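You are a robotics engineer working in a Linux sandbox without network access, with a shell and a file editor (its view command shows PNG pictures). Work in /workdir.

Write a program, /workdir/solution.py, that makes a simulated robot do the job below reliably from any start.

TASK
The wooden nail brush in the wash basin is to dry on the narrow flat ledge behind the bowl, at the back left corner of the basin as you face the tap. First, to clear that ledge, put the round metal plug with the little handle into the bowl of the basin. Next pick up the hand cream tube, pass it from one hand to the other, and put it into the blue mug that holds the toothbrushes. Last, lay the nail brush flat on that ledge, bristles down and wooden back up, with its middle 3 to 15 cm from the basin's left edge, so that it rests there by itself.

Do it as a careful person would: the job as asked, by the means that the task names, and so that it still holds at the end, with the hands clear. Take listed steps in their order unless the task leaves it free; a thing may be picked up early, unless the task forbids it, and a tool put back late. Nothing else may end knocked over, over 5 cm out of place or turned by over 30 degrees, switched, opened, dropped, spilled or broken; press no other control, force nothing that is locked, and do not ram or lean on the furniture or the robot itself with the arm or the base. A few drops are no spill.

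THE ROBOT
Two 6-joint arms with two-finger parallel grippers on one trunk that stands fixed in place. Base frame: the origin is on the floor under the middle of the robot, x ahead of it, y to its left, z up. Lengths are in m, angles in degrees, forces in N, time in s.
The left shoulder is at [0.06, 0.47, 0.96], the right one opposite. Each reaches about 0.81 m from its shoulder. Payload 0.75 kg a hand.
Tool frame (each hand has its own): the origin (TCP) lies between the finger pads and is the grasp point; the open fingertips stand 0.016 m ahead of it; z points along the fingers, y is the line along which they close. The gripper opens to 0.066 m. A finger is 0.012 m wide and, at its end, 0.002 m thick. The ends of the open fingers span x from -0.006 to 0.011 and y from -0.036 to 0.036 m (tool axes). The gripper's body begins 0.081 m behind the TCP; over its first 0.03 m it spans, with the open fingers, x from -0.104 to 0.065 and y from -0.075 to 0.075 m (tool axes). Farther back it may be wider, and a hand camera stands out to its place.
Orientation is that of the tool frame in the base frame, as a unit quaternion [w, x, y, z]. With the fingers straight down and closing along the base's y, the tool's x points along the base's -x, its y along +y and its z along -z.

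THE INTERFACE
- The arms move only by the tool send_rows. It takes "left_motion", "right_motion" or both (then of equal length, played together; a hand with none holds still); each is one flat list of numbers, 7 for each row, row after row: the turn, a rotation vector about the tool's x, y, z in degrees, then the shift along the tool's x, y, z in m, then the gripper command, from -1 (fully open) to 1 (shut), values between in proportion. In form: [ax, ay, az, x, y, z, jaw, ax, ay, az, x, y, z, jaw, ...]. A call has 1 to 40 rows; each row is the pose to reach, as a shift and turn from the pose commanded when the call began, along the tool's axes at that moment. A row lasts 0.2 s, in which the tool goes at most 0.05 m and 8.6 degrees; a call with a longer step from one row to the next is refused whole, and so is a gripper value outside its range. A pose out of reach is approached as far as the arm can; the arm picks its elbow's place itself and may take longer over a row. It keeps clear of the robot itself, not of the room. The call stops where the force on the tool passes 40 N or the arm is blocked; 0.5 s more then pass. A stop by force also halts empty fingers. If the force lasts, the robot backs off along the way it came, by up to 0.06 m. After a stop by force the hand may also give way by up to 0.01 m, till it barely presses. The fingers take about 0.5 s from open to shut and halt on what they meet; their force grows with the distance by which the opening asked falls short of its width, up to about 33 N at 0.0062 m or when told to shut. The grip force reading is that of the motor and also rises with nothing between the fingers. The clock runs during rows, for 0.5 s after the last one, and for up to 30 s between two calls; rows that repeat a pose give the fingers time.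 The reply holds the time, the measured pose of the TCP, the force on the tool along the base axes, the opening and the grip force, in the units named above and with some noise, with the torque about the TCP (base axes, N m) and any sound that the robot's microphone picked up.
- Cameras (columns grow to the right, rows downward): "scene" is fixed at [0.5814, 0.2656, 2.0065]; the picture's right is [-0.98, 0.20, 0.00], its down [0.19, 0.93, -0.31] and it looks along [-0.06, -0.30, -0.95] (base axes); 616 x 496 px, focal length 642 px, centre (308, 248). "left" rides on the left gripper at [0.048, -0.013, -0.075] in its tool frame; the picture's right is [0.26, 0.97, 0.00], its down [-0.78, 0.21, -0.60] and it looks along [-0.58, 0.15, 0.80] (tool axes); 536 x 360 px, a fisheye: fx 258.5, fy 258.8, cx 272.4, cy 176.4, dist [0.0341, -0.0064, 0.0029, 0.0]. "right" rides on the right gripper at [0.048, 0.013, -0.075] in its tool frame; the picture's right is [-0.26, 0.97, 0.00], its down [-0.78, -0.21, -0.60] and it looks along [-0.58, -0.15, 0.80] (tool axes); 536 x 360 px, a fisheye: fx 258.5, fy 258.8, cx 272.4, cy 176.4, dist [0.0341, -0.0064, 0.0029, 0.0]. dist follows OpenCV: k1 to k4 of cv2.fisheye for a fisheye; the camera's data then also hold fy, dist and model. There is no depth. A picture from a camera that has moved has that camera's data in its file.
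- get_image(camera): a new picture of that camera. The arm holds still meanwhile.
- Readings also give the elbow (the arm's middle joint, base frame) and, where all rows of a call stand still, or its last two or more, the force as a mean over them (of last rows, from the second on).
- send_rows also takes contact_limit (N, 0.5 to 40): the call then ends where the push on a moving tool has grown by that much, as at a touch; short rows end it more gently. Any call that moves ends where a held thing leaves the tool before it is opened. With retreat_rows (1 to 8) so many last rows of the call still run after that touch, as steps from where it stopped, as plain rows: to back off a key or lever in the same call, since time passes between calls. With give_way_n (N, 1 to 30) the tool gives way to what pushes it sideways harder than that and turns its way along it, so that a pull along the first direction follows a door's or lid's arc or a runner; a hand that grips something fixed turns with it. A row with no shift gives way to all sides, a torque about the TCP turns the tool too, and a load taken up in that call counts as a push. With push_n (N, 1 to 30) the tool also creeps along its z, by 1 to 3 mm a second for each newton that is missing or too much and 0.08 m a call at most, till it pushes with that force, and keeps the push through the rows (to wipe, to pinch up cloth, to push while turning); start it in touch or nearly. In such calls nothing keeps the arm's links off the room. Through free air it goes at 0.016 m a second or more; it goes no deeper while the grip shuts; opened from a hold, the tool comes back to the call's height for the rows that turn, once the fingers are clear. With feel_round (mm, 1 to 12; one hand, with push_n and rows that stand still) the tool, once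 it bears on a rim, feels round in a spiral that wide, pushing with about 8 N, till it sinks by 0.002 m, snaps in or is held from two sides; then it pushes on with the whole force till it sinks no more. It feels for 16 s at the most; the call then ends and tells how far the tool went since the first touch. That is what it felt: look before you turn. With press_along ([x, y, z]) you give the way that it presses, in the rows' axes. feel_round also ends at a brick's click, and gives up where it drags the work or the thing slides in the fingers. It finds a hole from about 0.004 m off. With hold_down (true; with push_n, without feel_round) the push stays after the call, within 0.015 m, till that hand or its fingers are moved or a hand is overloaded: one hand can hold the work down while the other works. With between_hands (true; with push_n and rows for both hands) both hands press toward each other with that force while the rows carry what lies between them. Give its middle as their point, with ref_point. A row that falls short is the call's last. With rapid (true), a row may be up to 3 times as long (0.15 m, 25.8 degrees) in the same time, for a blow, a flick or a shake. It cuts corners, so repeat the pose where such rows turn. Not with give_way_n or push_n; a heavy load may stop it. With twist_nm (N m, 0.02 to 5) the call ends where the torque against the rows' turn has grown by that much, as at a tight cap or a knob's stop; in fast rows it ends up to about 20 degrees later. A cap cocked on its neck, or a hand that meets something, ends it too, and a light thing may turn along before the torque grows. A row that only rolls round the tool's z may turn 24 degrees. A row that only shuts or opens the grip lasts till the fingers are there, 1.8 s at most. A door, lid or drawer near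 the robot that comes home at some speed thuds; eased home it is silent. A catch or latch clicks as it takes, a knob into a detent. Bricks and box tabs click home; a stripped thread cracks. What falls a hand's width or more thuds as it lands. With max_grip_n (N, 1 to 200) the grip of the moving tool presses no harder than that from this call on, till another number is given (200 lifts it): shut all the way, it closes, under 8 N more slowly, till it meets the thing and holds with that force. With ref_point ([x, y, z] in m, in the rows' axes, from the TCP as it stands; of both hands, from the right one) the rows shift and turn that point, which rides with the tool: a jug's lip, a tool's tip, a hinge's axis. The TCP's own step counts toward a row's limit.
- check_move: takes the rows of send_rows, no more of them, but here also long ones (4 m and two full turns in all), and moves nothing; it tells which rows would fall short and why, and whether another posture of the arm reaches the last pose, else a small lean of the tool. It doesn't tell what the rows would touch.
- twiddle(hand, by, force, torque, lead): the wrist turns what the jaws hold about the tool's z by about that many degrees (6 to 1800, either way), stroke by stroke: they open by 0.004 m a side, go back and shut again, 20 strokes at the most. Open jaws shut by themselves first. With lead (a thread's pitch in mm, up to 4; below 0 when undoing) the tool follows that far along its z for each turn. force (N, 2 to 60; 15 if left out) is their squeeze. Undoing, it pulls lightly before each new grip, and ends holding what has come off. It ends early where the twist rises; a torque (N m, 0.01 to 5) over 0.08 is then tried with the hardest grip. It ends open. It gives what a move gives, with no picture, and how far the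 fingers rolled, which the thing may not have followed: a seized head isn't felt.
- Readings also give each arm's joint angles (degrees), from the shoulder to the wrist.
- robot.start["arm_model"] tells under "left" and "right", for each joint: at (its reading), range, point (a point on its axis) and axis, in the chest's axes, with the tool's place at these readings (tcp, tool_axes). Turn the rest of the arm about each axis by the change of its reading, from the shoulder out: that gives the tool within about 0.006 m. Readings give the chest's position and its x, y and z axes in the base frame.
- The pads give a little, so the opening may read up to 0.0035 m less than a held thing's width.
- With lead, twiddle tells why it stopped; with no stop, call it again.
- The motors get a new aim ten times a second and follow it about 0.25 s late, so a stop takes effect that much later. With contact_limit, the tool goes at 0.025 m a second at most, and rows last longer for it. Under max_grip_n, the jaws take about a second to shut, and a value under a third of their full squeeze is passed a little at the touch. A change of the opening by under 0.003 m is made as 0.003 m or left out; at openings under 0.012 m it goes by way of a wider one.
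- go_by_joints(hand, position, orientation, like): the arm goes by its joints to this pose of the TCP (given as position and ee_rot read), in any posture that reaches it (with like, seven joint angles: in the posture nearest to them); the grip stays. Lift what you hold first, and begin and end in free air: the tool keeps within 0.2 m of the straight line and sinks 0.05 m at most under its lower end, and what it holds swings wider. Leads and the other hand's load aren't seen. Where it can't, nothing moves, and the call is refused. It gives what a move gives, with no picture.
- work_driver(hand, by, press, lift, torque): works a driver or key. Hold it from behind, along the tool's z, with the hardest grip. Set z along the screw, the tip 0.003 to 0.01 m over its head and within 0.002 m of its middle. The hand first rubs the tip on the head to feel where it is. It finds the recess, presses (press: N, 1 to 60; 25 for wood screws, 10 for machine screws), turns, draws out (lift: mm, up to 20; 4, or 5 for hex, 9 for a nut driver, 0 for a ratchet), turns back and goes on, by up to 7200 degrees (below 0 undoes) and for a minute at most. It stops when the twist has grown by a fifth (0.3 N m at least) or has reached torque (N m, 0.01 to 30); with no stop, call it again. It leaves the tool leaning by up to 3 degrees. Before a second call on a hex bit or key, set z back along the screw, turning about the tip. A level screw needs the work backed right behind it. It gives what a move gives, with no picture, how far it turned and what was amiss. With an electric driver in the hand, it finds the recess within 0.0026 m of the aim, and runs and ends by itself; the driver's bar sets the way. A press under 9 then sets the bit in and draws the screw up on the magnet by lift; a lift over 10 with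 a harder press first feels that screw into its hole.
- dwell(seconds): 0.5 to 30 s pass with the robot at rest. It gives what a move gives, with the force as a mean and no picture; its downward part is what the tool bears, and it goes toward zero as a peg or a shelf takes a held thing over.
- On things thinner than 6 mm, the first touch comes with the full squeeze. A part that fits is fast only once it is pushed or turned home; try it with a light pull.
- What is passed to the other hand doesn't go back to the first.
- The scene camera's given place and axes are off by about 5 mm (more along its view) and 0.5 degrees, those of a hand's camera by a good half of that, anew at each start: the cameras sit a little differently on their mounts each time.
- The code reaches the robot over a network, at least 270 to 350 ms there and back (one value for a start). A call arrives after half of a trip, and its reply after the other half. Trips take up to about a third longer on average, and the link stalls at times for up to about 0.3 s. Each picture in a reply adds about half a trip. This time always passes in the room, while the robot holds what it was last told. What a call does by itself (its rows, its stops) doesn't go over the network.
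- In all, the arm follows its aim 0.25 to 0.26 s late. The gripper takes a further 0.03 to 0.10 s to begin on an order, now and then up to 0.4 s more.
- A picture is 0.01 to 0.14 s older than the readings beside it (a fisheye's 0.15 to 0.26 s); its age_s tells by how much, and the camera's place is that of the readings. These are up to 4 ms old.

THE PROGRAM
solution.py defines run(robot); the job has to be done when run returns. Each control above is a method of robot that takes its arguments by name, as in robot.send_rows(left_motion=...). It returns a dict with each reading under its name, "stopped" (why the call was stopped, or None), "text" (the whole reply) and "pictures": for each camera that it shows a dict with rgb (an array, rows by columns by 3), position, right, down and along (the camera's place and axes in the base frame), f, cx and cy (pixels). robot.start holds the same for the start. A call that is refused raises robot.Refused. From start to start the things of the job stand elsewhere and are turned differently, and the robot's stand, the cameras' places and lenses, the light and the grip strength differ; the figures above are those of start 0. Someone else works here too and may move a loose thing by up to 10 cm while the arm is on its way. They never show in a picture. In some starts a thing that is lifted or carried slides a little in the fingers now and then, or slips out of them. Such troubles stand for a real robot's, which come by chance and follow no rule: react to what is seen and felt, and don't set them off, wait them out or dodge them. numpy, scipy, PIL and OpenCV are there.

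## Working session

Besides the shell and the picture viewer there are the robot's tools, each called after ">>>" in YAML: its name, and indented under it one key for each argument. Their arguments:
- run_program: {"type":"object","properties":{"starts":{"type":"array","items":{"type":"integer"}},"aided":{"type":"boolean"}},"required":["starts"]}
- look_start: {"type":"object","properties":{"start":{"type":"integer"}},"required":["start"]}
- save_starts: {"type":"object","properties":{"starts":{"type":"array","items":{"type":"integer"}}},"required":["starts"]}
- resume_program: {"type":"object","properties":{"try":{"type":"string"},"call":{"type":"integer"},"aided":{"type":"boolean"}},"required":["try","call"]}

Start 0 reads:
time_s: 0.0
left_position: [0.3152, 0.7318, 1.09]
left_ee_rot: [-0.014, -0.001, 1.0, -0.013]
left_contact_force: [-0.5, -0.3, -0.9]
left_moment: [-0.01, -0.01, 0.01]
left_grip_width: 0.0659
left_grip_force: 0.0
left_joint angles: [-45.7, 3.0, 0.0, 80.7, -0.1, 98.5, -45.6]
left_elbow: [0.1119, 0.524, 1.256]
right_position: [0.2639, -0.1197, 1.1021]
right_ee_rot: [-0.002, 0.0, 1.0, -0.004]
right_contact_force: [0.4, 0.0, -0.1]
right_moment: [0.03, -0.02, 0.01]
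right_grip_width: 0.0659
right_grip_force: 0.1
right_joint angles: [59.8, 10.5, 0.0, 68.4, 0.0, 101.7, 59.8]
right_elbow: [0.1169, -0.3718, 1.244]
chest position: [0.0, -0.0001, 0.96]
chest axes: [[1.0, 0.0, 0.0], [0.0, 1.0, 0.0], [0.0, 0.0, 1.0]]
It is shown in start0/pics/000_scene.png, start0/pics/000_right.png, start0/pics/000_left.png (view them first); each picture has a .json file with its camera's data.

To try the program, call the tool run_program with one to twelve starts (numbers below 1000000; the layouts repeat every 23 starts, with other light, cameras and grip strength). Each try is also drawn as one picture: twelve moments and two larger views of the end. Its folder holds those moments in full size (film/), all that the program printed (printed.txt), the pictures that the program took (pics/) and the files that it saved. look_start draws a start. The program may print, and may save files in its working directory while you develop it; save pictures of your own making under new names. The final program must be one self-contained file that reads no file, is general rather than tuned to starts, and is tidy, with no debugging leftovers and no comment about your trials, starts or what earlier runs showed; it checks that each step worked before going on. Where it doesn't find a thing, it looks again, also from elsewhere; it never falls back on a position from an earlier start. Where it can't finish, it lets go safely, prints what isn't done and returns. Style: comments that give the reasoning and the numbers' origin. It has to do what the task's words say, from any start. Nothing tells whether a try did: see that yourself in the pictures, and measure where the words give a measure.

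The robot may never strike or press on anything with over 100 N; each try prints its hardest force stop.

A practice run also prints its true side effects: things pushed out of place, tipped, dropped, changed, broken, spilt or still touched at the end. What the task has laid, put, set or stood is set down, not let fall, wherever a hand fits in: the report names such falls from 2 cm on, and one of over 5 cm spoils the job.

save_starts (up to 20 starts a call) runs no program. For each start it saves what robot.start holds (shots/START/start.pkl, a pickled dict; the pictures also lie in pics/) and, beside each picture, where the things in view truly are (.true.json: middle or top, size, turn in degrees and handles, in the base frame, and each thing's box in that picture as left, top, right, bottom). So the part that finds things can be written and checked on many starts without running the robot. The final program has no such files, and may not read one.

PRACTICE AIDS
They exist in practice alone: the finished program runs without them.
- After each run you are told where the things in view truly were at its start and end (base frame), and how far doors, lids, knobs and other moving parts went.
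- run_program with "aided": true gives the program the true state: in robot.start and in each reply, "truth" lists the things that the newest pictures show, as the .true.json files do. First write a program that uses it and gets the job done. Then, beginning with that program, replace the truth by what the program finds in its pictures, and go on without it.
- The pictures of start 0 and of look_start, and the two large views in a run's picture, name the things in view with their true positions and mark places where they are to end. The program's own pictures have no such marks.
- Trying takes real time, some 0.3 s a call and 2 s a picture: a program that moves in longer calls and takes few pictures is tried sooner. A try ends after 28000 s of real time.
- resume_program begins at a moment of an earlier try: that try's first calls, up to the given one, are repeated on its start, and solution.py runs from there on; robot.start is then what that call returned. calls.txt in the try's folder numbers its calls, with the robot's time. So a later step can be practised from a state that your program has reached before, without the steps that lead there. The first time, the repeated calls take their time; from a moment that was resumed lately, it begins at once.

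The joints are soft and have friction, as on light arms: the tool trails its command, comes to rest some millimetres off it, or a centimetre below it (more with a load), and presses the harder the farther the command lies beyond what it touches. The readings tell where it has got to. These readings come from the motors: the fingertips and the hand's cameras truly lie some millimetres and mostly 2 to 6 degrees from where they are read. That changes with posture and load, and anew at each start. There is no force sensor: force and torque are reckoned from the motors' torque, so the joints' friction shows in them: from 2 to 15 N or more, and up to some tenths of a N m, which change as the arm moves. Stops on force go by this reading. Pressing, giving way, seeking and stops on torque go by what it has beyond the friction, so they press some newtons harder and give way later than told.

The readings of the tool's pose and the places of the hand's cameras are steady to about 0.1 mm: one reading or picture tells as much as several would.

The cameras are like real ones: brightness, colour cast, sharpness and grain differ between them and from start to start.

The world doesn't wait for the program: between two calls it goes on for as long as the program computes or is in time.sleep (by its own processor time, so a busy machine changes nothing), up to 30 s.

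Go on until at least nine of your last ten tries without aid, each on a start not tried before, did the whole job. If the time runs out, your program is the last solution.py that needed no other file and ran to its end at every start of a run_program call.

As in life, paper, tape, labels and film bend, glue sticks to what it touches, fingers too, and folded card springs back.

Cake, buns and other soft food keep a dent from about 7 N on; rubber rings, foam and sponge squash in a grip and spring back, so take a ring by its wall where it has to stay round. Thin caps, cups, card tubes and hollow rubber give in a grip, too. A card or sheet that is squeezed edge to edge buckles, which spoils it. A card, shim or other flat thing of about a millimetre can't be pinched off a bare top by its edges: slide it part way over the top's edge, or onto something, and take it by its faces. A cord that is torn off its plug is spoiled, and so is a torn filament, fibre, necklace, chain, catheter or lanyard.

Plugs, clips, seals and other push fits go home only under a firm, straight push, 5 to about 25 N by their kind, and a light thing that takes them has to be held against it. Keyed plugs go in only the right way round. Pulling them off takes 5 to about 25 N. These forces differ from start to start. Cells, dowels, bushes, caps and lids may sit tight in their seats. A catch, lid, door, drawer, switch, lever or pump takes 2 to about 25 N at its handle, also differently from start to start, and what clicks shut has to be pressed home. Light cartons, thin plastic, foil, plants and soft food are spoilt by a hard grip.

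```bash
cd /workdir; ls -laR . | head -50; cat start0/pics/*.json; nproc; free -g; python3 -c "import cv2, scipy, numpy, sys; print(cv2.__version__, scipy.__version__, numpy.__version__, sys.version)"; pip list 2>/dev/null
```

```text
.:
total 16
drwxr-xr-x  4 agent agent 4096 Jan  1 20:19 .
drwxr-xr-x 22 root  root  4096 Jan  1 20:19 ..
drwxr-xr-x  2 agent agent 4096 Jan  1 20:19 pics
drwxr-xr-x  3 agent agent 4096 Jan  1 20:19 start0

./pics:
total 8
drwxr-xr-x 2 agent agent 4096 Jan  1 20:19 .
drwxr-xr-x 4 agent agent 4096 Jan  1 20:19 ..

./start0:
total 12
drwxr-xr-x 3 agent agent 4096 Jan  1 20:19 .
drwxr-xr-x 4 agent agent 4096 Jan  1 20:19 ..
drwxr-xr-x 2 agent agent 4096 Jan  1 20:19 pics

./start0/pics:
total 964
drwxr-xr-x 2 agent agent   4096 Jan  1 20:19 .
drwxr-xr-x 3 agent agent   4096 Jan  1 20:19 ..
-rw-r--r-- 1 agent agent    271 Jan  1  1970 000_left.json
-rw-r--r-- 1 agent agent 283392 Jan  1  1970 000_left.png
-rw-r--r-- 1 agent agent    274 Jan  1  1970 000_right.json
-rw-r--r-- 1 agent agent 294630 Jan  1  1970 000_right.png
-rw-r--r-- 1 agent agent    198 Jan  1  1970 000_scene.json
-rw-r--r-- 1 agent agent 381214 Jan  1  1970 000_scene.png
{"position": [0.2691, 0.7208, 1.1659], "right": [-0.2591, 0.9656, -0.0185], "down": [0.7911, 0.2232, 0.5695], "along": [0.5541, 0.133, -0.8218], "f": 258.5, "cx": 272.4, "cy": 176.4, "fy": 258.8, "dist": [0.0341, -0.0064, 0.0029, 0.0], "model": "fisheye", "age_s": 0.216}{"position": [0.2148, -0.1058, 1.1773], "right": [0.2555, 0.9668, -0.0096], "down": [0.7784, -0.1999, 0.5952], "along": [0.5734, -0.1595, -0.8036], "f": 258.5, "cx": 272.4, "cy": 176.4, "fy": 258.8, "dist": [0.0341, -0.0064, 0.0029, 0.0], "model": "fisheye", "age_s": 0.176}{"position": [0.5814, 0.2656, 2.0065], "right": [-0.9795, 0.2014, 0.0],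 "down": [0.1918, 0.9326, -0.3058], "along": [-0.0616, -0.2996, -0.9521], "f": 642.0, "cx": 308.0, "cy": 248.0, "age_s": 0.092}2
               total        used        free      shared  buff/cache   available
Mem:               3           0           3           0           0           3
Swap:              0           0           0
4.12.0 1.16.1 2.3.5 3.13.15 (main, Aug  5 2026, 12:25:43) [GCC 15.3.0]
```

View /workdir/start0/pics/000_scene.png

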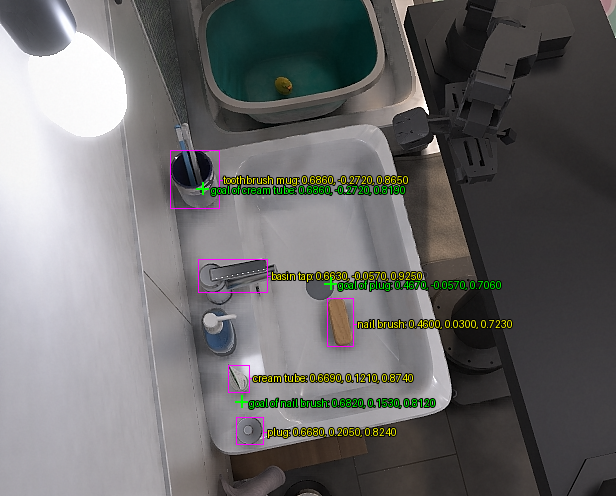

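View /workdir/start0/pics/000_right.png

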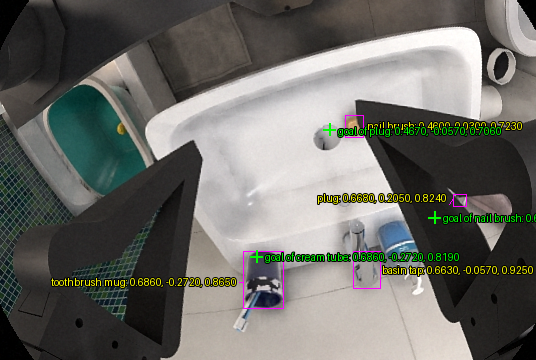

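View /workdir/start0/pics/000_left.png

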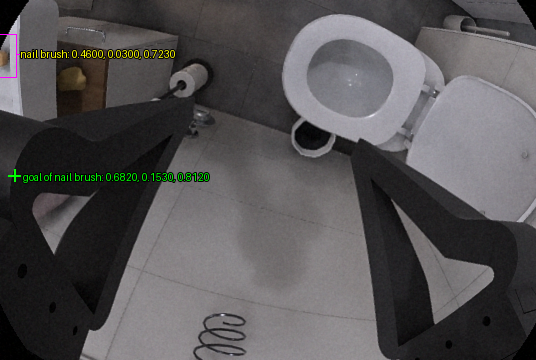

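>>> save_starts:
  starts: [0,1,2,3,4,5,6,7,8,9,10,11,12,13,14,15,16,17,18,19]

```text
shots/0: start.pkl, pics/000_scene.true.json, pics/000_right.true.json, pics/000_left.true.json
shots/1: start.pkl, pics/000_scene.true.json, pics/000_right.true.json, pics/000_left.true.json
shots/2: start.pkl, pics/000_scene.true.json, pics/000_right.true.json, pics/000_left.true.json
shots/3: start.pkl, pics/000_scene.true.json, pics/000_right.true.json, pics/000_left.true.json
shots/4: start.pkl, pics/000_scene.true.json, pics/000_right.true.json, pics/000_left.true.json
shots/5: start.pkl, pics/000_scene.true.json, pics/000_right.true.json, pics/000_left.true.json
shots/6: start.pkl, pics/000_scene.true.json, pics/000_right.true.json, pics/000_left.true.json
shots/7: start.pkl, pics/000_scene.true.json, pics/000_right.true.json, pics/000_left.true.json
shots/8: start.pkl, pics/000_scene.true.json, pics/000_right.true.json, pics/000_left.true.json
shots/9: start.pkl, pics/000_scene.true.json, pics/000_right.true.json, pics/000_left.true.json
shots/10: start.pkl, pics/000_scene.true.json, pics/000_right.true.json, pics/000_left.true.json
shots/11: start.pkl, pics/000_scene.true.json, pics/000_right.true.json, pics/000_left.true.json
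shots/12: start.pkl, pics/000_scene.true.json, pics/000_right.true.json, pics/000_left.true.json
shots/13: start.pkl, pics/000_scene.true.json, pics/000_right.true.json, pics/000_left.true.json
shots/14: start.pkl, pics/000_scene.true.json, pics/000_right.true.json, pics/000_left.true.json
shots/15: start.pkl, pics/000_scene.true.json, pics/000_right.true.json, pics/000_left.true.json
shots/16: start.pkl, pics/000_scene.true.json, pics/000_right.true.json, pics/000_left.true.json
shots/17: start.pkl, pics/000_scene.true.json, pics/000_right.true.json, pics/000_left.true.json
shots/18: start.pkl, pics/000_scene.true.json, pics/000_right.true.json, pics/000_left.true.json
shots/19: start.pkl, pics/000_scene.true.json, pics/000_right.true.json, pics/000_left.true.json
```

```bash
cd /workdir; ls shots/0/pics; cat shots/0/pics/000_scene.true.json; echo; python3 -c "
import pickle
d=pickle.load(open('shots/0/start.pkl','rb'))
for k,v in d.items():
    if k=='pictures':
        for c,p in v.items(): print(c,{a:(b.shape if a=='rgb' else b) for a,b in p.items()})
    else: print(k,repr(v))
"
```

```text
000_left.json
000_left.png
000_left.true.json
000_right.json
000_right.png
000_right.true.json
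000_scene.json
000_scene.png
000_scene.true.json
{"time_s": 0.0, "things": [{"name": "plug", "centre": [0.668, 0.205, 0.824], "size": [0.048, 0.048, 0.024], "yaw": 146.0, "tilt": 0, "foot_top_z": [0.812, 0.836], "handles": [[0.668, 0.205, 0.832]], "box": [236, 417, 263, 444]}, {"name": "wash basin", "top": [0.467, -0.057, 0.706], "size": [0.4, 0.2], "yaw": -90.0}, {"name": "cream tube", "centre": [0.669, 0.121, 0.874], "size": [0.044, 0.032, 0.125], "yaw": 107.0, "tilt": 0, "foot_top_z": [0.812, 0.937], "box": [228, 365, 249, 392]}, {"name": "toothbrush mug", "centre": [0.686, -0.272, 0.865], "size": [0.078, 0.076, 0.105], "yaw": -90.0, "tilt": 0, "foot_top_z": [0.812, 0.917], "box": [170, 150, 219, 208]}, {"name": "nail brush", "centre": [0.46, 0.03, 0.723], "size": [0.095, 0.036, 0.034], "yaw": -90.0, "tilt": 0, "foot_top_z": [0.706, 0.74], "box": [327, 298, 353, 346]}, {"name": "basin ledge", "top": [0.682, 0.153, 0.812], "size": [0.12, 0.09], "yaw": -90.0}, {"name": "basin tap", "centre": [0.663, -0.057, 0.925], "handles": [[0.602, -0.057, 0.933]], "moves": "turns", "axis": [0.0, 1.0, 0.0], "pivot": [0.697, -0.057, 0.912], "now": -0.0, "shut_open": [0.0, 28.0], "box": [198, 259, 267, 292]}]}
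stopped None
text 'time_s: 0.0\nleft_position: [0.3152, 0.7318, 1.09]\nleft_ee_rot: [-0.014, -0.001, 1.0, -0.013]\nleft_contact_force: [-0.5, -0.3, -0.9]\nleft_moment: [-0.01, -0.01, 0.01]\nleft_grip_width: 0.0659\nleft_grip_force: 0.0\nleft_joint angles: [-45.7, 3.0, 0.0, 80.7, -0.1, 98.5, -45.6]\nleft_elbow: [0.1119, 0.524, 1.256]\nright_position: [0.2639, -0.1197, 1.1021]\nright_ee_rot: [-0.002, 0.0, 1.0, -0.004]\nright_contact_force: [0.4, 0.0, -0.1]\nright_moment: [0.03, -0.02, 0.01]\nright_grip_width: 0.0659\nright_grip_force: 0.1\nright_joint angles: [59.8, 10.5, 0.0, 68.4, 0.0, 101.7, 59.8]\nright_elbow: [0.1169, -0.3718, 1.244]\nchest position: [0.0, -0.0001, 0.96]\nchest axes: [[1.0, 0.0, 0.0], [0.0, 1.0, 0.0], [0.0, 0.0, 1.0]]'
time_s 0.0
left_position [0.3152, 0.7318, 1.09]
left_ee_rot [-0.014, -0.001, 1.0, -0.013]
left_contact_force [-0.5, -0.3, -0.9]
left_moment [-0.01, -0.01, 0.01]
left_grip_width 0.0659
left_grip_force 0.0
left_joint angles [-45.7, 3.0, 0.0, 80.7, -0.1, 98.5, -45.6]
left_elbow [0.1119, 0.524, 1.256]
right_position [0.2639, -0.1197, 1.1021]
right_ee_rot [-0.002, 0.0, 1.0, -0.004]
right_contact_force [0.4, 0.0, -0.1]
right_moment [0.03, -0.02, 0.01]
right_grip_width 0.0659
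right_grip_force 0.1
right_joint angles [59.8, 10.5, 0.0, 68.4, 0.0, 101.7, 59.8]
right_elbow [0.1169, -0.3718, 1.244]
chest position [0.0, -0.0001, 0.96]
chest axes [[1.0, 0.0, 0.0], [0.0, 1.0, 0.0], [0.0, 0.0, 1.0]]
scene {'position': array([0.5814, 0.2656, 2.0065]), 'right': array([-0.9795,  0.2014,  0.    ]), 'down': array([ 0.1918,  0.9326, -0.3058]), 'along': array([-0.0616, -0.2996, -0.9521]), 'f': 642.0, 'cx': 308.0, 'cy': 248.0, 'age_s': 0.092, 'rgb': (496, 616, 3)}
right {'position': array([ 0.2148, -0.1058,  1.1773]), 'right': array([ 0.2555,  0.9668, -0.0096]), 'down': array([ 0.7784, -0.1999,  0.5952]), 'along': array([ 0.5734, -0.1595, -0.8036]), 'f': 258.5, 'cx': 272.4, 'cy': 176.4, 'fy': 258.8, 'dist': array([ 0.0341, -0.0064,  0.0029,  0.    ]), 'model': 'fisheye', 'age_s': 0.176, 'rgb': (360, 536, 3)}
left {'position': array([0.2691, 0.7208, 1.1659]), 'right': array([-0.2591,  0.9656, -0.0185]), 'down': array([0.7911, 0.2232, 0.5695]), 'along': array([ 0.5541,  0.133 , -0.8218]), 'f': 258.5, 'cx': 272.4, 'cy': 176.4, 'fy': 258.8, 'dist': array([ 0.0341, -0.0064,  0.0029,  0.    ]), 'model': 'fisheye', 'age_s': 0.216, 'rgb': (360, 536, 3)}
arm_model {'left': {'at': [-45.69, 2.98, 0.0, 80.71, -0.08, 98.54, -45.61], 'range': [[-175.0, 175.0], [-104.0, 70.0], [0.0, 0.0], [2.0, 178.0], [-175.0, 175.0], [-105.0, 126.0], [-175.0, 175.0]], 'point': [[0.06, 0.47, -0.048], [0.06, 0.47, 0.0], [0.06, 0.47, 0.0], [0.1125, 0.5237, 0.2965], [0.2513, 0.666, 0.3185], [0.3208, 0.7371, 0.3295], [0.3178, 0.7343, 0.2248]], 'axis': [[0.0, 0.0, -1.0], [-0.7155, 0.6986, 0.0], [0.0, 0.0, 0.0], [-0.7155, 0.6986, 0.0], [-0.6943, -0.7112, -0.1099], [-0.7156, 0.6985, 0.0014], [0.0281, 0.0269, 0.9992]], 'slides': [False, False, False, False, False, False, False], 'tcp': [0.3152, 0.7317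, 0.1299], 'tool_axes': [[-0.9996, -0.002, 0.0274], [-0.0027, 0.9996, -0.0268], [-0.0273, -0.0269, -0.9993]]}, 'right': {'at': [59.83, 10.46, 0.0, 68.45, -0.02, 101.71, 59.78], 'range': [[-175.0, 175.0], [-104.0, 70.0], [0.0, 0.0], [2.0, 178.0], [-175.0, 175.0], [-105.0, 126.0], [-175.0, 175.0]], 'point': [[0.06, -0.47, -0.0481], [0.06, -0.47, 0.0], [0.06, -0.47, 0.0], [0.1168, -0.3723, 0.2842], [0.2154, -0.2026, 0.3227], [0.2648, -0.1178, 0.3419], [0.2642, -0.1188, 0.2372]], 'axis': [[0.0, 0.0, 1.0], [-0.8645, 0.5026, 0.0], [0.0, 0.0, 0.0], [-0.8645, 0.5026, 0.0], [0.4932, 0.8483, 0.1925], [-0.8645, 0.5027, -0.0004], [-0.005, -0.0094, -0.9999]], 'slides': [False, False, False, False, False, False, False], 'tcp': [0.2638, -0.1197, 0.1422], 'tool_axes': [[-1.0, 0.0002, 0.0042], [0.0001, 1.0, -0.0094], [-0.0042, -0.0094, -0.9999]]}}
```

```bash
cd /workdir; python3 -c "
import json,pickle
for s in range(20):
    t=json.load(open(f'shots/{s}/pics/000_scene.true.json'))
    d=pickle.load(open(f'shots/{s}/start.pkl','rb'))
    p=d['pictures']['scene']
    print(s,'cam',p['position'],p['along'],p['f'],p['rgb'].shape,'L',d['left_position'],'R',d['right_position'], d['pictures']['left']['f'],d['pictures']['left']['rgb'].shape, d['chest position'])
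    for th in t['things']:
        print('    ',th['name'],th.get('centre',th.get('top')),th.get('size'),th.get('yaw'),th.get('tilt'),th.get('foot_top_z'),th.get('handles'))
"
python3 -c "
from PIL import Image
for k in range(2):
    W=Image.new('RGB',(616*3,496*3))
    for i in range(9):
        W.paste(Image.open(f'/workdir/shots/{k*9+i+1}/pics/000_scene.png'),(616*(i%3),496*(i//3)))
    W.save(f'/tmp/m{k}.png')
"
```

```text
0 cam [0.5814 0.2656 2.0065] [-0.0616 -0.2996 -0.9521] 642.0 (496, 616, 3) L [0.3152, 0.7318, 1.09] R [0.2639, -0.1197, 1.1021] 258.5 (360, 536, 3) [0.0, -0.0001, 0.96]
     plug [0.668, 0.205, 0.824] [0.048, 0.048, 0.024] 146.0 0 [0.812, 0.836] [[0.668, 0.205, 0.832]]
     wash basin [0.467, -0.057, 0.706] [0.4, 0.2] -90.0 None None None
     cream tube [0.669, 0.121, 0.874] [0.044, 0.032, 0.125] 107.0 0 [0.812, 0.937] None
     toothbrush mug [0.686, -0.272, 0.865] [0.078, 0.076, 0.105] -90.0 0 [0.812, 0.917] None
     nail brush [0.46, 0.03, 0.723] [0.095, 0.036, 0.034] -90.0 0 [0.706, 0.74] None
     basin ledge [0.682, 0.153, 0.812] [0.12, 0.09] -90.0 None None None
     basin tap [0.663, -0.057, 0.925] None None None None [[0.602, -0.057, 0.933]]
1 cam [0.5632 0.0189 1.8208] [-0.0988  0.0208 -0.9949] 506.7 (496, 616, 3) L [0.3098, 0.1724, 1.1026] R [0.2833, -0.0623, 1.1009] 258.5 (360, 536, 3) [-0.0001, -0.0, 0.9601]
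     plug [0.66, 0.287, 0.824] [0.048, 0.048, 0.024] 96.0 0 [0.812, 0.836] [[0.66, 0.287, 0.832]]
     wash basin [0.467, 0.043, 0.706] [0.4, 0.2] -90.0 None None None
     cream tube [0.717, 0.212, 0.874] [0.044, 0.032, 0.125] 136.0 0 [0.812, 0.937] None
     toothbrush mug [0.686, -0.172, 0.865] [0.078, 0.076, 0.105] -90.0 0 [0.812, 0.917] None
     nail brush [0.46, 0.13, 0.723] [0.095, 0.036, 0.034] -90.0 0 [0.706, 0.74] None
     basin ledge [0.682, 0.253, 0.812] [0.12, 0.09] -90.0 None None None
     sea breeze hand soap pump [0.682, 0.131, 0.974] None None None None [[0.688, 0.131, 0.982]]
     basin tap [0.663, 0.043, 0.925] None None None None [[0.602, 0.043, 0.933]]
     soap dispenser [0.688, 0.131, 0.879] [0.072, 0.05, 0.134] -90.0 0 [0.812, 0.946] None
2 cam [0.595  0.2102 2.0094] [-0.1136 -0.2434 -0.9632] 616.2 (496, 616, 3) L [0.3141, 0.7325, 1.0905] R [0.2652, -0.1182, 1.1019] 258.5 (360, 536, 3) [-0.0001, 0.0001, 0.9599]
     plug [0.665, 0.212, 0.824] [0.048, 0.048, 0.024] 49.0 0 [0.812, 0.836] [[0.665, 0.212, 0.832]]
     wash basin [0.467, -0.057, 0.706] [0.4, 0.2] -90.0 None None None
     cream tube [0.66, 0.133, 0.874] [0.044, 0.032, 0.125] -36.0 0 [0.812, 0.937] None
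     toothbrush mug [0.686, -0.272, 0.865] [0.078, 0.076, 0.105] -90.0 0 [0.812, 0.917] None
     nail brush [0.46, 0.03, 0.723] [0.095, 0.036, 0.034] -90.0 0 [0.706, 0.74] None
     basin ledge [0.682, 0.153, 0.812] [0.12, 0.09] -90.0 None None None
     basin tap [0.663, -0.057, 0.925] None None None None [[0.602, -0.057, 0.933]]
3 cam [0.3345 0.2454 1.9919] [ 0.1861 -0.294  -0.9375] 625.0 (496, 616, 3) L [0.2946, 0.7487, 1.0933] R [0.2851, -0.0536, 1.1009] 258.5 (360, 536, 3) [0.0003, -0.0001, 0.96]
     plug [0.659, 0.231, 0.824] [0.048, 0.048, 0.024] 13.0 0 [0.812, 0.836] [[0.659, 0.231, 0.832]]
     wash basin [0.467, -0.007, 0.706] [0.4, 0.2] -90.0 None None None
     cream tube [0.656, 0.156, 0.874] [0.044, 0.032, 0.125] 16.0 0 [0.812, 0.937] None
     toothbrush mug [0.686, -0.222, 0.865] [0.078, 0.076, 0.105] -90.0 0 [0.812, 0.917] None
     nail brush [0.46, 0.08, 0.723] [0.095, 0.036, 0.034] -90.0 0 [0.706, 0.74] None
     basin ledge [0.682, 0.203, 0.812] [0.12, 0.09] -90.0 None None None
     basin tap [0.663, -0.007, 0.925] None None None None [[0.602, -0.007, 0.933]]
     sea breeze hand soap pump [0.682, 0.081, 0.974] None None None None [[0.688, 0.081, 0.982]]
4 cam [0.5192 0.3926 1.9622] [-0.0431 -0.4142 -0.9092] 636.8 (496, 616, 3) L [0.2492, 0.6606, 1.1202] R [0.2775, -0.0839, 1.1015] 258.5 (360, 536, 3) [0.0001, -0.0001, 0.96]
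     plug [0.672, 0.186, 0.824] [0.048, 0.048, 0.024] 132.0 0 [0.812, 0.836] [[0.672, 0.186, 0.832]]
     wash basin [0.467, -0.057, 0.706] [0.4, 0.2] -90.0 None None None
     cream tube [0.649, 0.108, 0.874] [0.044, 0.032, 0.125] -28.0 0 [0.812, 0.937] None
     toothbrush mug [0.686, -0.272, 0.865] [0.078, 0.076, 0.105] -90.0 0 [0.812, 0.917] None
     nail brush [0.46, 0.03, 0.723] [0.095, 0.036, 0.034] -90.0 0 [0.706, 0.74] None
     basin ledge [0.682, 0.153, 0.812] [0.12, 0.09] -90.0 None None None
     basin tap [0.663, -0.057, 0.925] None None None None [[0.602, -0.057, 0.933]]
     sea breeze hand soap pump [0.682, 0.031, 0.974] None None None None [[0.688, 0.031, 0.982]]
5 cam [0.5712 0.2861 2.011 ] [-0.1354 -0.1478 -0.9797] 435.8 (496, 616, 3) L [0.3148, 0.7323, 1.0929] R [0.2752, -0.091, 1.1022] 258.5 (360, 536, 3) [-0.0, -0.0, 0.9601]
     plug [0.694, 0.2, 0.824] [0.048, 0.048, 0.024] -179.0 0 [0.812, 0.836] [[0.694, 0.2, 0.832]]
     wash basin [0.467, -0.057, 0.706] [0.4, 0.2] -90.0 None None None
     cream tube [0.663, 0.139, 0.874] [0.044, 0.032, 0.125] 18.0 0 [0.812, 0.937] None
     toothbrush mug [0.686, -0.272, 0.865] [0.078, 0.076, 0.105] -90.0 0 [0.812, 0.917] None
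     nail brush [0.46, 0.03, 0.723] [0.095, 0.036, 0.034] -90.0 0 [0.706, 0.74] None
     basin ledge [0.682, 0.153, 0.812] [0.12, 0.09] -90.0 None None None
     basin tap [0.663, -0.057, 0.925] None None None None [[0.602, -0.057, 0.933]]
     sea breeze hand soap pump [0.682, 0.031, 0.974] None None None None [[0.688, 0.031, 0.982]]
6 cam [0.44   0.4285 1.991 ] [ 0.0273 -0.4186 -0.9078] 647.4 (496, 616, 3) L [0.293, 0.7515, 1.0909] R [0.2756, -0.09, 1.102] 258.5 (360, 536, 3) [-0.0001, 0.0001, 0.9598]
     plug [0.647, 0.254, 0.824] [0.048, 0.048, 0.024] 165.0 0 [0.812, 0.836] [[0.647, 0.254, 0.832]]
     wash basin [0.467, -0.007, 0.706] [0.4, 0.2] -90.0 None None None
     cream tube [0.695, 0.175, 0.874] [0.044, 0.032, 0.125] 94.0 0 [0.812, 0.937] None
     toothbrush mug [0.686, -0.222, 0.865] [0.078, 0.076, 0.105] -90.0 0 [0.812, 0.917] None
     nail brush [0.46, 0.08, 0.723] [0.095, 0.036, 0.034] -90.0 0 [0.706, 0.74] None
     basin ledge [0.682, 0.203, 0.812] [0.12, 0.09] -90.0 None None None
     basin tap [0.663, -0.007, 0.925] None None None None [[0.602, -0.007, 0.933]]
7 cam [0.3813 0.174  2.0123] [ 0.1257 -0.2765 -0.9528] 646.9 (496, 616, 3) L [0.3166, 0.7305, 1.0892] R [0.2748, -0.0935, 1.1349] 258.5 (360, 536, 3) [0.0001, 0.0001, 0.9599]
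     plug [0.663, 0.189, 0.824] [0.048, 0.048, 0.024] 98.0 0 [0.812, 0.836] [[0.663, 0.189, 0.832]]
     wash basin [0.467, -0.057, 0.706] [0.4, 0.2] -90.0 None None None
     cream tube [0.687, 0.121, 0.874] [0.044, 0.032, 0.125] 16.0 0 [0.812, 0.937] None
     toothbrush mug [0.686, -0.272, 0.865] [0.078, 0.076, 0.105] -90.0 0 [0.812, 0.917] None
     nail brush [0.46, 0.03, 0.723] [0.095, 0.036, 0.034] -90.0 0 [0.706, 0.74] None
     basin ledge [0.682, 0.153, 0.812] [0.12, 0.09] -90.0 None None None
     basin tap [0.663, -0.057, 0.925] None None None None [[0.602, -0.057, 0.933]]
8 cam [0.5881 0.1117 2.0019] [-0.0257 -0.188  -0.9818] 611.4 (496, 616, 3) L [0.3146, 0.7325, 1.0881] R [0.2809, -0.0741, 1.1014] 258.5 (360, 536, 3) [-0.0001, -0.0001, 0.96]
     plug [0.658, 0.202, 0.824] [0.048, 0.048, 0.024] -178.0 0 [0.812, 0.836] [[0.658, 0.202, 0.832]]
     wash basin [0.467, -0.057, 0.706] [0.4, 0.2] -90.0 None None None
     cream tube [0.661, 0.134, 0.874] [0.044, 0.032, 0.125] 153.0 0 [0.812, 0.937] None
     toothbrush mug [0.686, -0.272, 0.865] [0.078, 0.076, 0.105] -90.0 0 [0.812, 0.917] None
     nail brush [0.46, 0.03, 0.723] [0.095, 0.036, 0.034] -90.0 0 [0.706, 0.74] None
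     basin ledge [0.682, 0.153, 0.812] [0.12, 0.09] -90.0 None None None
     basin tap [0.663, -0.057, 0.925] None None None None [[0.602, -0.057, 0.933]]
     sea breeze hand soap pump [0.682, 0.031, 0.974] None None None None [[0.688, 0.031, 0.982]]
9 cam [0.6151 0.3955 1.9887] [-0.093  -0.4067 -0.9088] 660.2 (496, 616, 3) L [0.319, 0.7282, 1.0904] R [0.277, -0.0859, 1.1023] 258.5 (360, 536, 3) [0.0001, -0.0, 0.9599]
     plug [0.696, 0.174, 0.824] [0.048, 0.048, 0.024] 55.0 0 [0.812, 0.836] [[0.696, 0.174, 0.832]]
     wash basin [0.467, -0.057, 0.706] [0.4, 0.2] -90.0 None None None
     cream tube [0.69, 0.102, 0.874] [0.044, 0.032, 0.125] -100.0 0 [0.812, 0.937] None
     toothbrush mug [0.686, -0.272, 0.865] [0.078, 0.076, 0.105] -90.0 0 [0.812, 0.917] None
     nail brush [0.46, 0.03, 0.723] [0.095, 0.036, 0.034] -90.0 0 [0.706, 0.74] None
     basin ledge [0.682, 0.153, 0.812] [0.12, 0.09] -90.0 None None None
     basin tap [0.663, -0.057, 0.925] None None None None [[0.602, -0.057, 0.933]]
     sea breeze hand soap pump [0.682, 0.031, 0.974] None None None None [[0.688, 0.031, 0.982]]
10 cam [ 0.5432 -0.0147  1.9411] [-0.0559  0.0611 -0.9966] 499.8 (496, 616, 3) L [0.2731, 0.7663, 1.0903] R [0.2851, -0.0533, 1.1009] 258.5 (360, 536, 3) [-0.0001, 0.0001, 0.9599]
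     plug [0.669, 0.278, 0.824] [0.048, 0.048, 0.024] 162.0 0 [0.812, 0.836] [[0.669, 0.278, 0.832]]
     wash basin [0.467, 0.043, 0.706] [0.4, 0.2] -90.0 None None None
     cream tube [0.709, 0.208, 0.874] [0.044, 0.032, 0.125] -141.0 0 [0.812, 0.937] None
     toothbrush mug [0.686, -0.172, 0.865] [0.078, 0.076, 0.105] -90.0 0 [0.812, 0.917] None
     nail brush [0.46, 0.13, 0.723] [0.095, 0.036, 0.034] -90.0 0 [0.706, 0.74] None
     basin ledge [0.682, 0.253, 0.812] [0.12, 0.09] -90.0 None None None
     basin tap [0.663, 0.043, 0.925] None None None None [[0.602, 0.043, 0.933]]
11 cam [ 0.5384 -0.0634  2.0904] [-0.0441  0.1499 -0.9877] 681.4 (496, 616, 3) L [0.2238, 0.79, 1.0993] R [0.3005, -0.4698, 1.1588] 258.5 (360, 536, 3) [0.0001, -0.0001, 0.9599]
     plug [0.669, 0.384, 0.824] [0.048, 0.048, 0.024] 67.0 0 [0.812, 0.836] [[0.669, 0.384, 0.832]]
     wash basin [0.467, 0.143, 0.706] [0.4, 0.2] -90.0 None None None
     cream tube [0.719, 0.307, 0.874] [0.044, 0.032, 0.125] 89.0 0 [0.812, 0.937] None
     toothbrush mug [0.686, -0.072, 0.865] [0.078, 0.076, 0.105] -90.0 0 [0.812, 0.917] None
     nail brush [0.46, 0.23, 0.723] [0.095, 0.036, 0.034] -90.0 0 [0.706, 0.74] None
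     basin ledge [0.682, 0.353, 0.812] [0.12, 0.09] -90.0 None None None
12 cam [0.52   0.0743 1.8207] [ 0.0192 -0.1525 -0.9881] 457.8 (496, 616, 3) L [0.306, 0.179, 1.1024] R [0.2606, -0.128, 1.1029] 258.5 (360, 536, 3) [0.0, -0.0, 0.9599]
     plug [0.708, 0.175, 0.824] [0.048, 0.048, 0.024] 108.0 0 [0.812, 0.836] [[0.708, 0.175, 0.832]]
     wash basin [0.467, -0.057, 0.706] [0.4, 0.2] -90.0 None None None
     cream tube [0.638, 0.127, 0.874] [0.044, 0.032, 0.125] 158.0 0 [0.812, 0.937] None
     toothbrush mug [0.686, -0.272, 0.865] [0.078, 0.076, 0.105] -90.0 0 [0.812, 0.917] None
     nail brush [0.46, 0.03, 0.723] [0.095, 0.036, 0.034] -90.0 0 [0.706, 0.74] None
     basin ledge [0.682, 0.153, 0.812] [0.12, 0.09] -90.0 None None None
     sea breeze hand soap pump [0.682, 0.031, 0.974] None None None None [[0.688, 0.031, 0.982]]
     hand towel loop [0.703, 0.326, 1.033] [0.037, 0.008, 0.05] -90.0 4 [1.008, 1.058] None
     basin tap [0.663, -0.057, 0.925] None None None None [[0.602, -0.057, 0.933]]
13 cam [0.4277 0.0653 1.9865] [ 0.129  -0.0669 -0.9894] 613.6 (496, 616, 3) L [0.2923, 0.7522, 1.0902] R [0.2844, -0.0592, 1.1015] 258.5 (360, 536, 3) [0.0002, -0.0001, 0.9598]
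     plug [0.694, 0.262, 0.824] [0.048, 0.048, 0.024] 5.0 0 [0.812, 0.836] [[0.694, 0.262, 0.832]]
     wash basin [0.467, -0.007, 0.706] [0.4, 0.2] -90.0 None None None
     cream tube [0.689, 0.182, 0.874] [0.044, 0.032, 0.125] 22.0 0 [0.812, 0.937] None
     toothbrush mug [0.686, -0.222, 0.865] [0.078, 0.076, 0.105] -90.0 0 [0.812, 0.917] None
     nail brush [0.46, 0.08, 0.723] [0.095, 0.036, 0.034] -90.0 0 [0.706, 0.74] None
     basin ledge [0.682, 0.203, 0.812] [0.12, 0.09] -90.0 None None None
     basin tap [0.663, -0.007, 0.925] None None None None [[0.602, -0.007, 0.933]]
     sea breeze hand soap pump [0.682, 0.081, 0.974] None None None None [[0.688, 0.081, 0.982]]
14 cam [0.4613 0.3678 2.003 ] [-0.009  -0.3993 -0.9168] 670.9 (496, 616, 3) L [0.3144, 0.7316, 1.0902] R [0.2741, -0.0951, 1.102] 258.5 (360, 536, 3) [0.0, 0.0, 0.96]
     plug [0.639, 0.196, 0.824] [0.048, 0.048, 0.024] 92.0 0 [0.812, 0.836] [[0.639, 0.196, 0.832]]
     wash basin [0.467, -0.057, 0.706] [0.4, 0.2] -90.0 None None None
     cream tube [0.66, 0.135, 0.874] [0.044, 0.032, 0.125] -100.0 0 [0.812, 0.937] None
     toothbrush mug [0.686, -0.272, 0.865] [0.078, 0.076, 0.105] -90.0 0 [0.812, 0.917] None
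     nail brush [0.46, 0.03, 0.723] [0.095, 0.036, 0.034] -90.0 0 [0.706, 0.74] None
     basin ledge [0.682, 0.153, 0.812] [0.12, 0.09] -90.0 None None None
     basin tap [0.663, -0.057, 0.925] None None None None [[0.602, -0.057, 0.933]]
     sea breeze hand soap pump [0.682, 0.031, 0.974] None None None None [[0.688, 0.031, 0.982]]
15 cam [0.5486 0.1912 1.7958] [-0.0234 -0.3133 -0.9494] 516.3 (496, 616, 3) L [0.3096, 0.1732, 1.1025] R [0.2637, -0.1197, 1.1377] 258.5 (360, 536, 3) [-0.0001, -0.0001, 0.96]
     plug [0.648, 0.18, 0.824] [0.048, 0.048, 0.024] 12.0 0 [0.812, 0.836] [[0.648, 0.18, 0.832]]
     wash basin [0.467, -0.057, 0.706] [0.4, 0.2] -90.0 None None None
     cream tube [0.648, 0.103, 0.874] [0.044, 0.032, 0.125] -1.0 0 [0.812, 0.937] None
     toothbrush mug [0.686, -0.272, 0.865] [0.078, 0.076, 0.105] -90.0 0 [0.812, 0.917] None
     nail brush [0.46, 0.03, 0.723] [0.095, 0.036, 0.034] -90.0 0 [0.706, 0.74] None
     basin ledge [0.682, 0.153, 0.812] [0.12, 0.09] -90.0 None None None
     sea breeze hand soap pump [0.682, 0.031, 0.974] None None None None [[0.688, 0.031, 0.982]]
     hand towel loop [0.703, 0.326, 1.033] [0.037, 0.008, 0.05] -90.0 4 [1.008, 1.058] None
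16 cam [ 0.5342 -0.3048  1.7935] [-0.0379  0.2949 -0.9548] 564.7 (496, 616, 3) L [0.2661, 0.116, 1.1362] R [0.2808, -0.0721, 1.1017] 258.5 (360, 536, 3) [-0.0001, 0.0, 0.9601]
     plug [0.636, 0.175, 0.824] [0.048, 0.048, 0.024] 90.0 0 [0.812, 0.836] [[0.636, 0.175, 0.832]]
     wash basin [0.467, -0.057, 0.706] [0.4, 0.2] -90.0 None None None
     cream tube [0.702, 0.199, 0.874] [0.044, 0.032, 0.125] 75.0 0 [0.812, 0.937] None
     toothbrush mug [0.686, -0.272, 0.865] [0.078, 0.076, 0.105] -90.0 0 [0.812, 0.917] None
     nail brush [0.46, 0.03, 0.723] [0.095, 0.036, 0.034] -90.0 0 [0.706, 0.74] None
     basin ledge [0.682, 0.153, 0.812] [0.12, 0.09] -90.0 None None None
     basin tap [0.663, -0.057, 0.925] None None None None [[0.602, -0.057, 0.933]]
     sea breeze hand soap pump [0.682, 0.031, 0.974] None None None None [[0.688, 0.031, 0.982]]
17 cam [0.3236 0.4235 1.9456] [ 0.168  -0.4768 -0.8628] 624.5 (496, 616, 3) L [0.248, 0.6623, 1.1208] R [0.2713, -0.1018, 1.102] 258.5 (360, 536, 3) [0.0001, 0.0002, 0.9601]
     plug [0.682, 0.198, 0.824] [0.048, 0.048, 0.024] -90.0 0 [0.812, 0.836] [[0.682, 0.198, 0.832]]
     wash basin [0.467, -0.057, 0.706] [0.4, 0.2] -90.0 None None None
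     cream tube [0.677, 0.132, 0.874] [0.044, 0.032, 0.125] 67.0 0 [0.812, 0.937] None
     toothbrush mug [0.686, -0.272, 0.865] [0.078, 0.076, 0.105] -90.0 0 [0.812, 0.917] None
     nail brush [0.46, 0.03, 0.723] [0.095, 0.036, 0.034] -90.0 0 [0.706, 0.74] None
     basin ledge [0.682, 0.153, 0.812] [0.12, 0.09] -90.0 None None None
     basin tap [0.663, -0.057, 0.925] None None None None [[0.602, -0.057, 0.933]]
18 cam [0.5342 0.4806 1.9767] [-0.0538 -0.4648 -0.8838] 646.7 (496, 616, 3) L [0.3148, 0.7321, 1.0909] R [0.2787, -0.0798, 1.102] 258.5 (360, 536, 3) [-0.0, 0.0, 0.96]
     plug [0.633, 0.211, 0.824] [0.048, 0.048, 0.024] 111.0 0 [0.812, 0.836] [[0.633, 0.211, 0.832]]
     wash basin [0.467, -0.057, 0.706] [0.4, 0.2] -90.0 None None None
     cream tube [0.677, 0.12, 0.874] [0.044, 0.032, 0.125] 24.0 0 [0.812, 0.937] None
     toothbrush mug [0.686, -0.272, 0.865] [0.078, 0.076, 0.105] -90.0 0 [0.812, 0.917] None
     nail brush [0.46, 0.03, 0.723] [0.095, 0.036, 0.034] -90.0 0 [0.706, 0.74] None
     basin ledge [0.682, 0.153, 0.812] [0.12, 0.09] -90.0 None None None
     basin tap [0.663, -0.057, 0.925] None None None None [[0.602, -0.057, 0.933]]
     sea breeze hand soap pump [0.682, 0.031, 0.974] None None None None [[0.688, 0.031, 0.982]]
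19 cam [ 0.3003 -0.0729  1.8137] [ 0.2219  0.0055 -0.9751] 517.9 (496, 616, 3) L [0.3088, 0.1732, 1.1028] R [0.2716, -0.1034, 1.1021] 258.5 (360, 536, 3) [-0.0001, -0.0001, 0.9599]
     plug [0.639, 0.189, 0.824] [0.048, 0.048, 0.024] 97.0 0 [0.812, 0.836] [[0.639, 0.189, 0.832]]
     wash basin [0.467, -0.057, 0.706] [0.4, 0.2] -90.0 None None None
     cream tube [0.709, 0.131, 0.874] [0.044, 0.032, 0.125] -18.0 0 [0.812, 0.937] None
     toothbrush mug [0.686, -0.272, 0.865] [0.078, 0.076, 0.105] -90.0 0 [0.812, 0.917] None
     nail brush [0.46, 0.03, 0.723] [0.095, 0.036, 0.034] -90.0 0 [0.706, 0.74] None
     basin ledge [0.682, 0.153, 0.812] [0.12, 0.09] -90.0 None None None
     sea breeze hand soap pump [0.682, 0.031, 0.974] None None None None [[0.688, 0.031, 0.982]]
     hand towel loop [0.703, 0.326, 1.033] [0.037, 0.008, 0.05] -90.0 4 [1.008, 1.058] None
     basin tap [0.663, -0.057, 0.925] None None None None [[0.602, -0.057, 0.933]]
```

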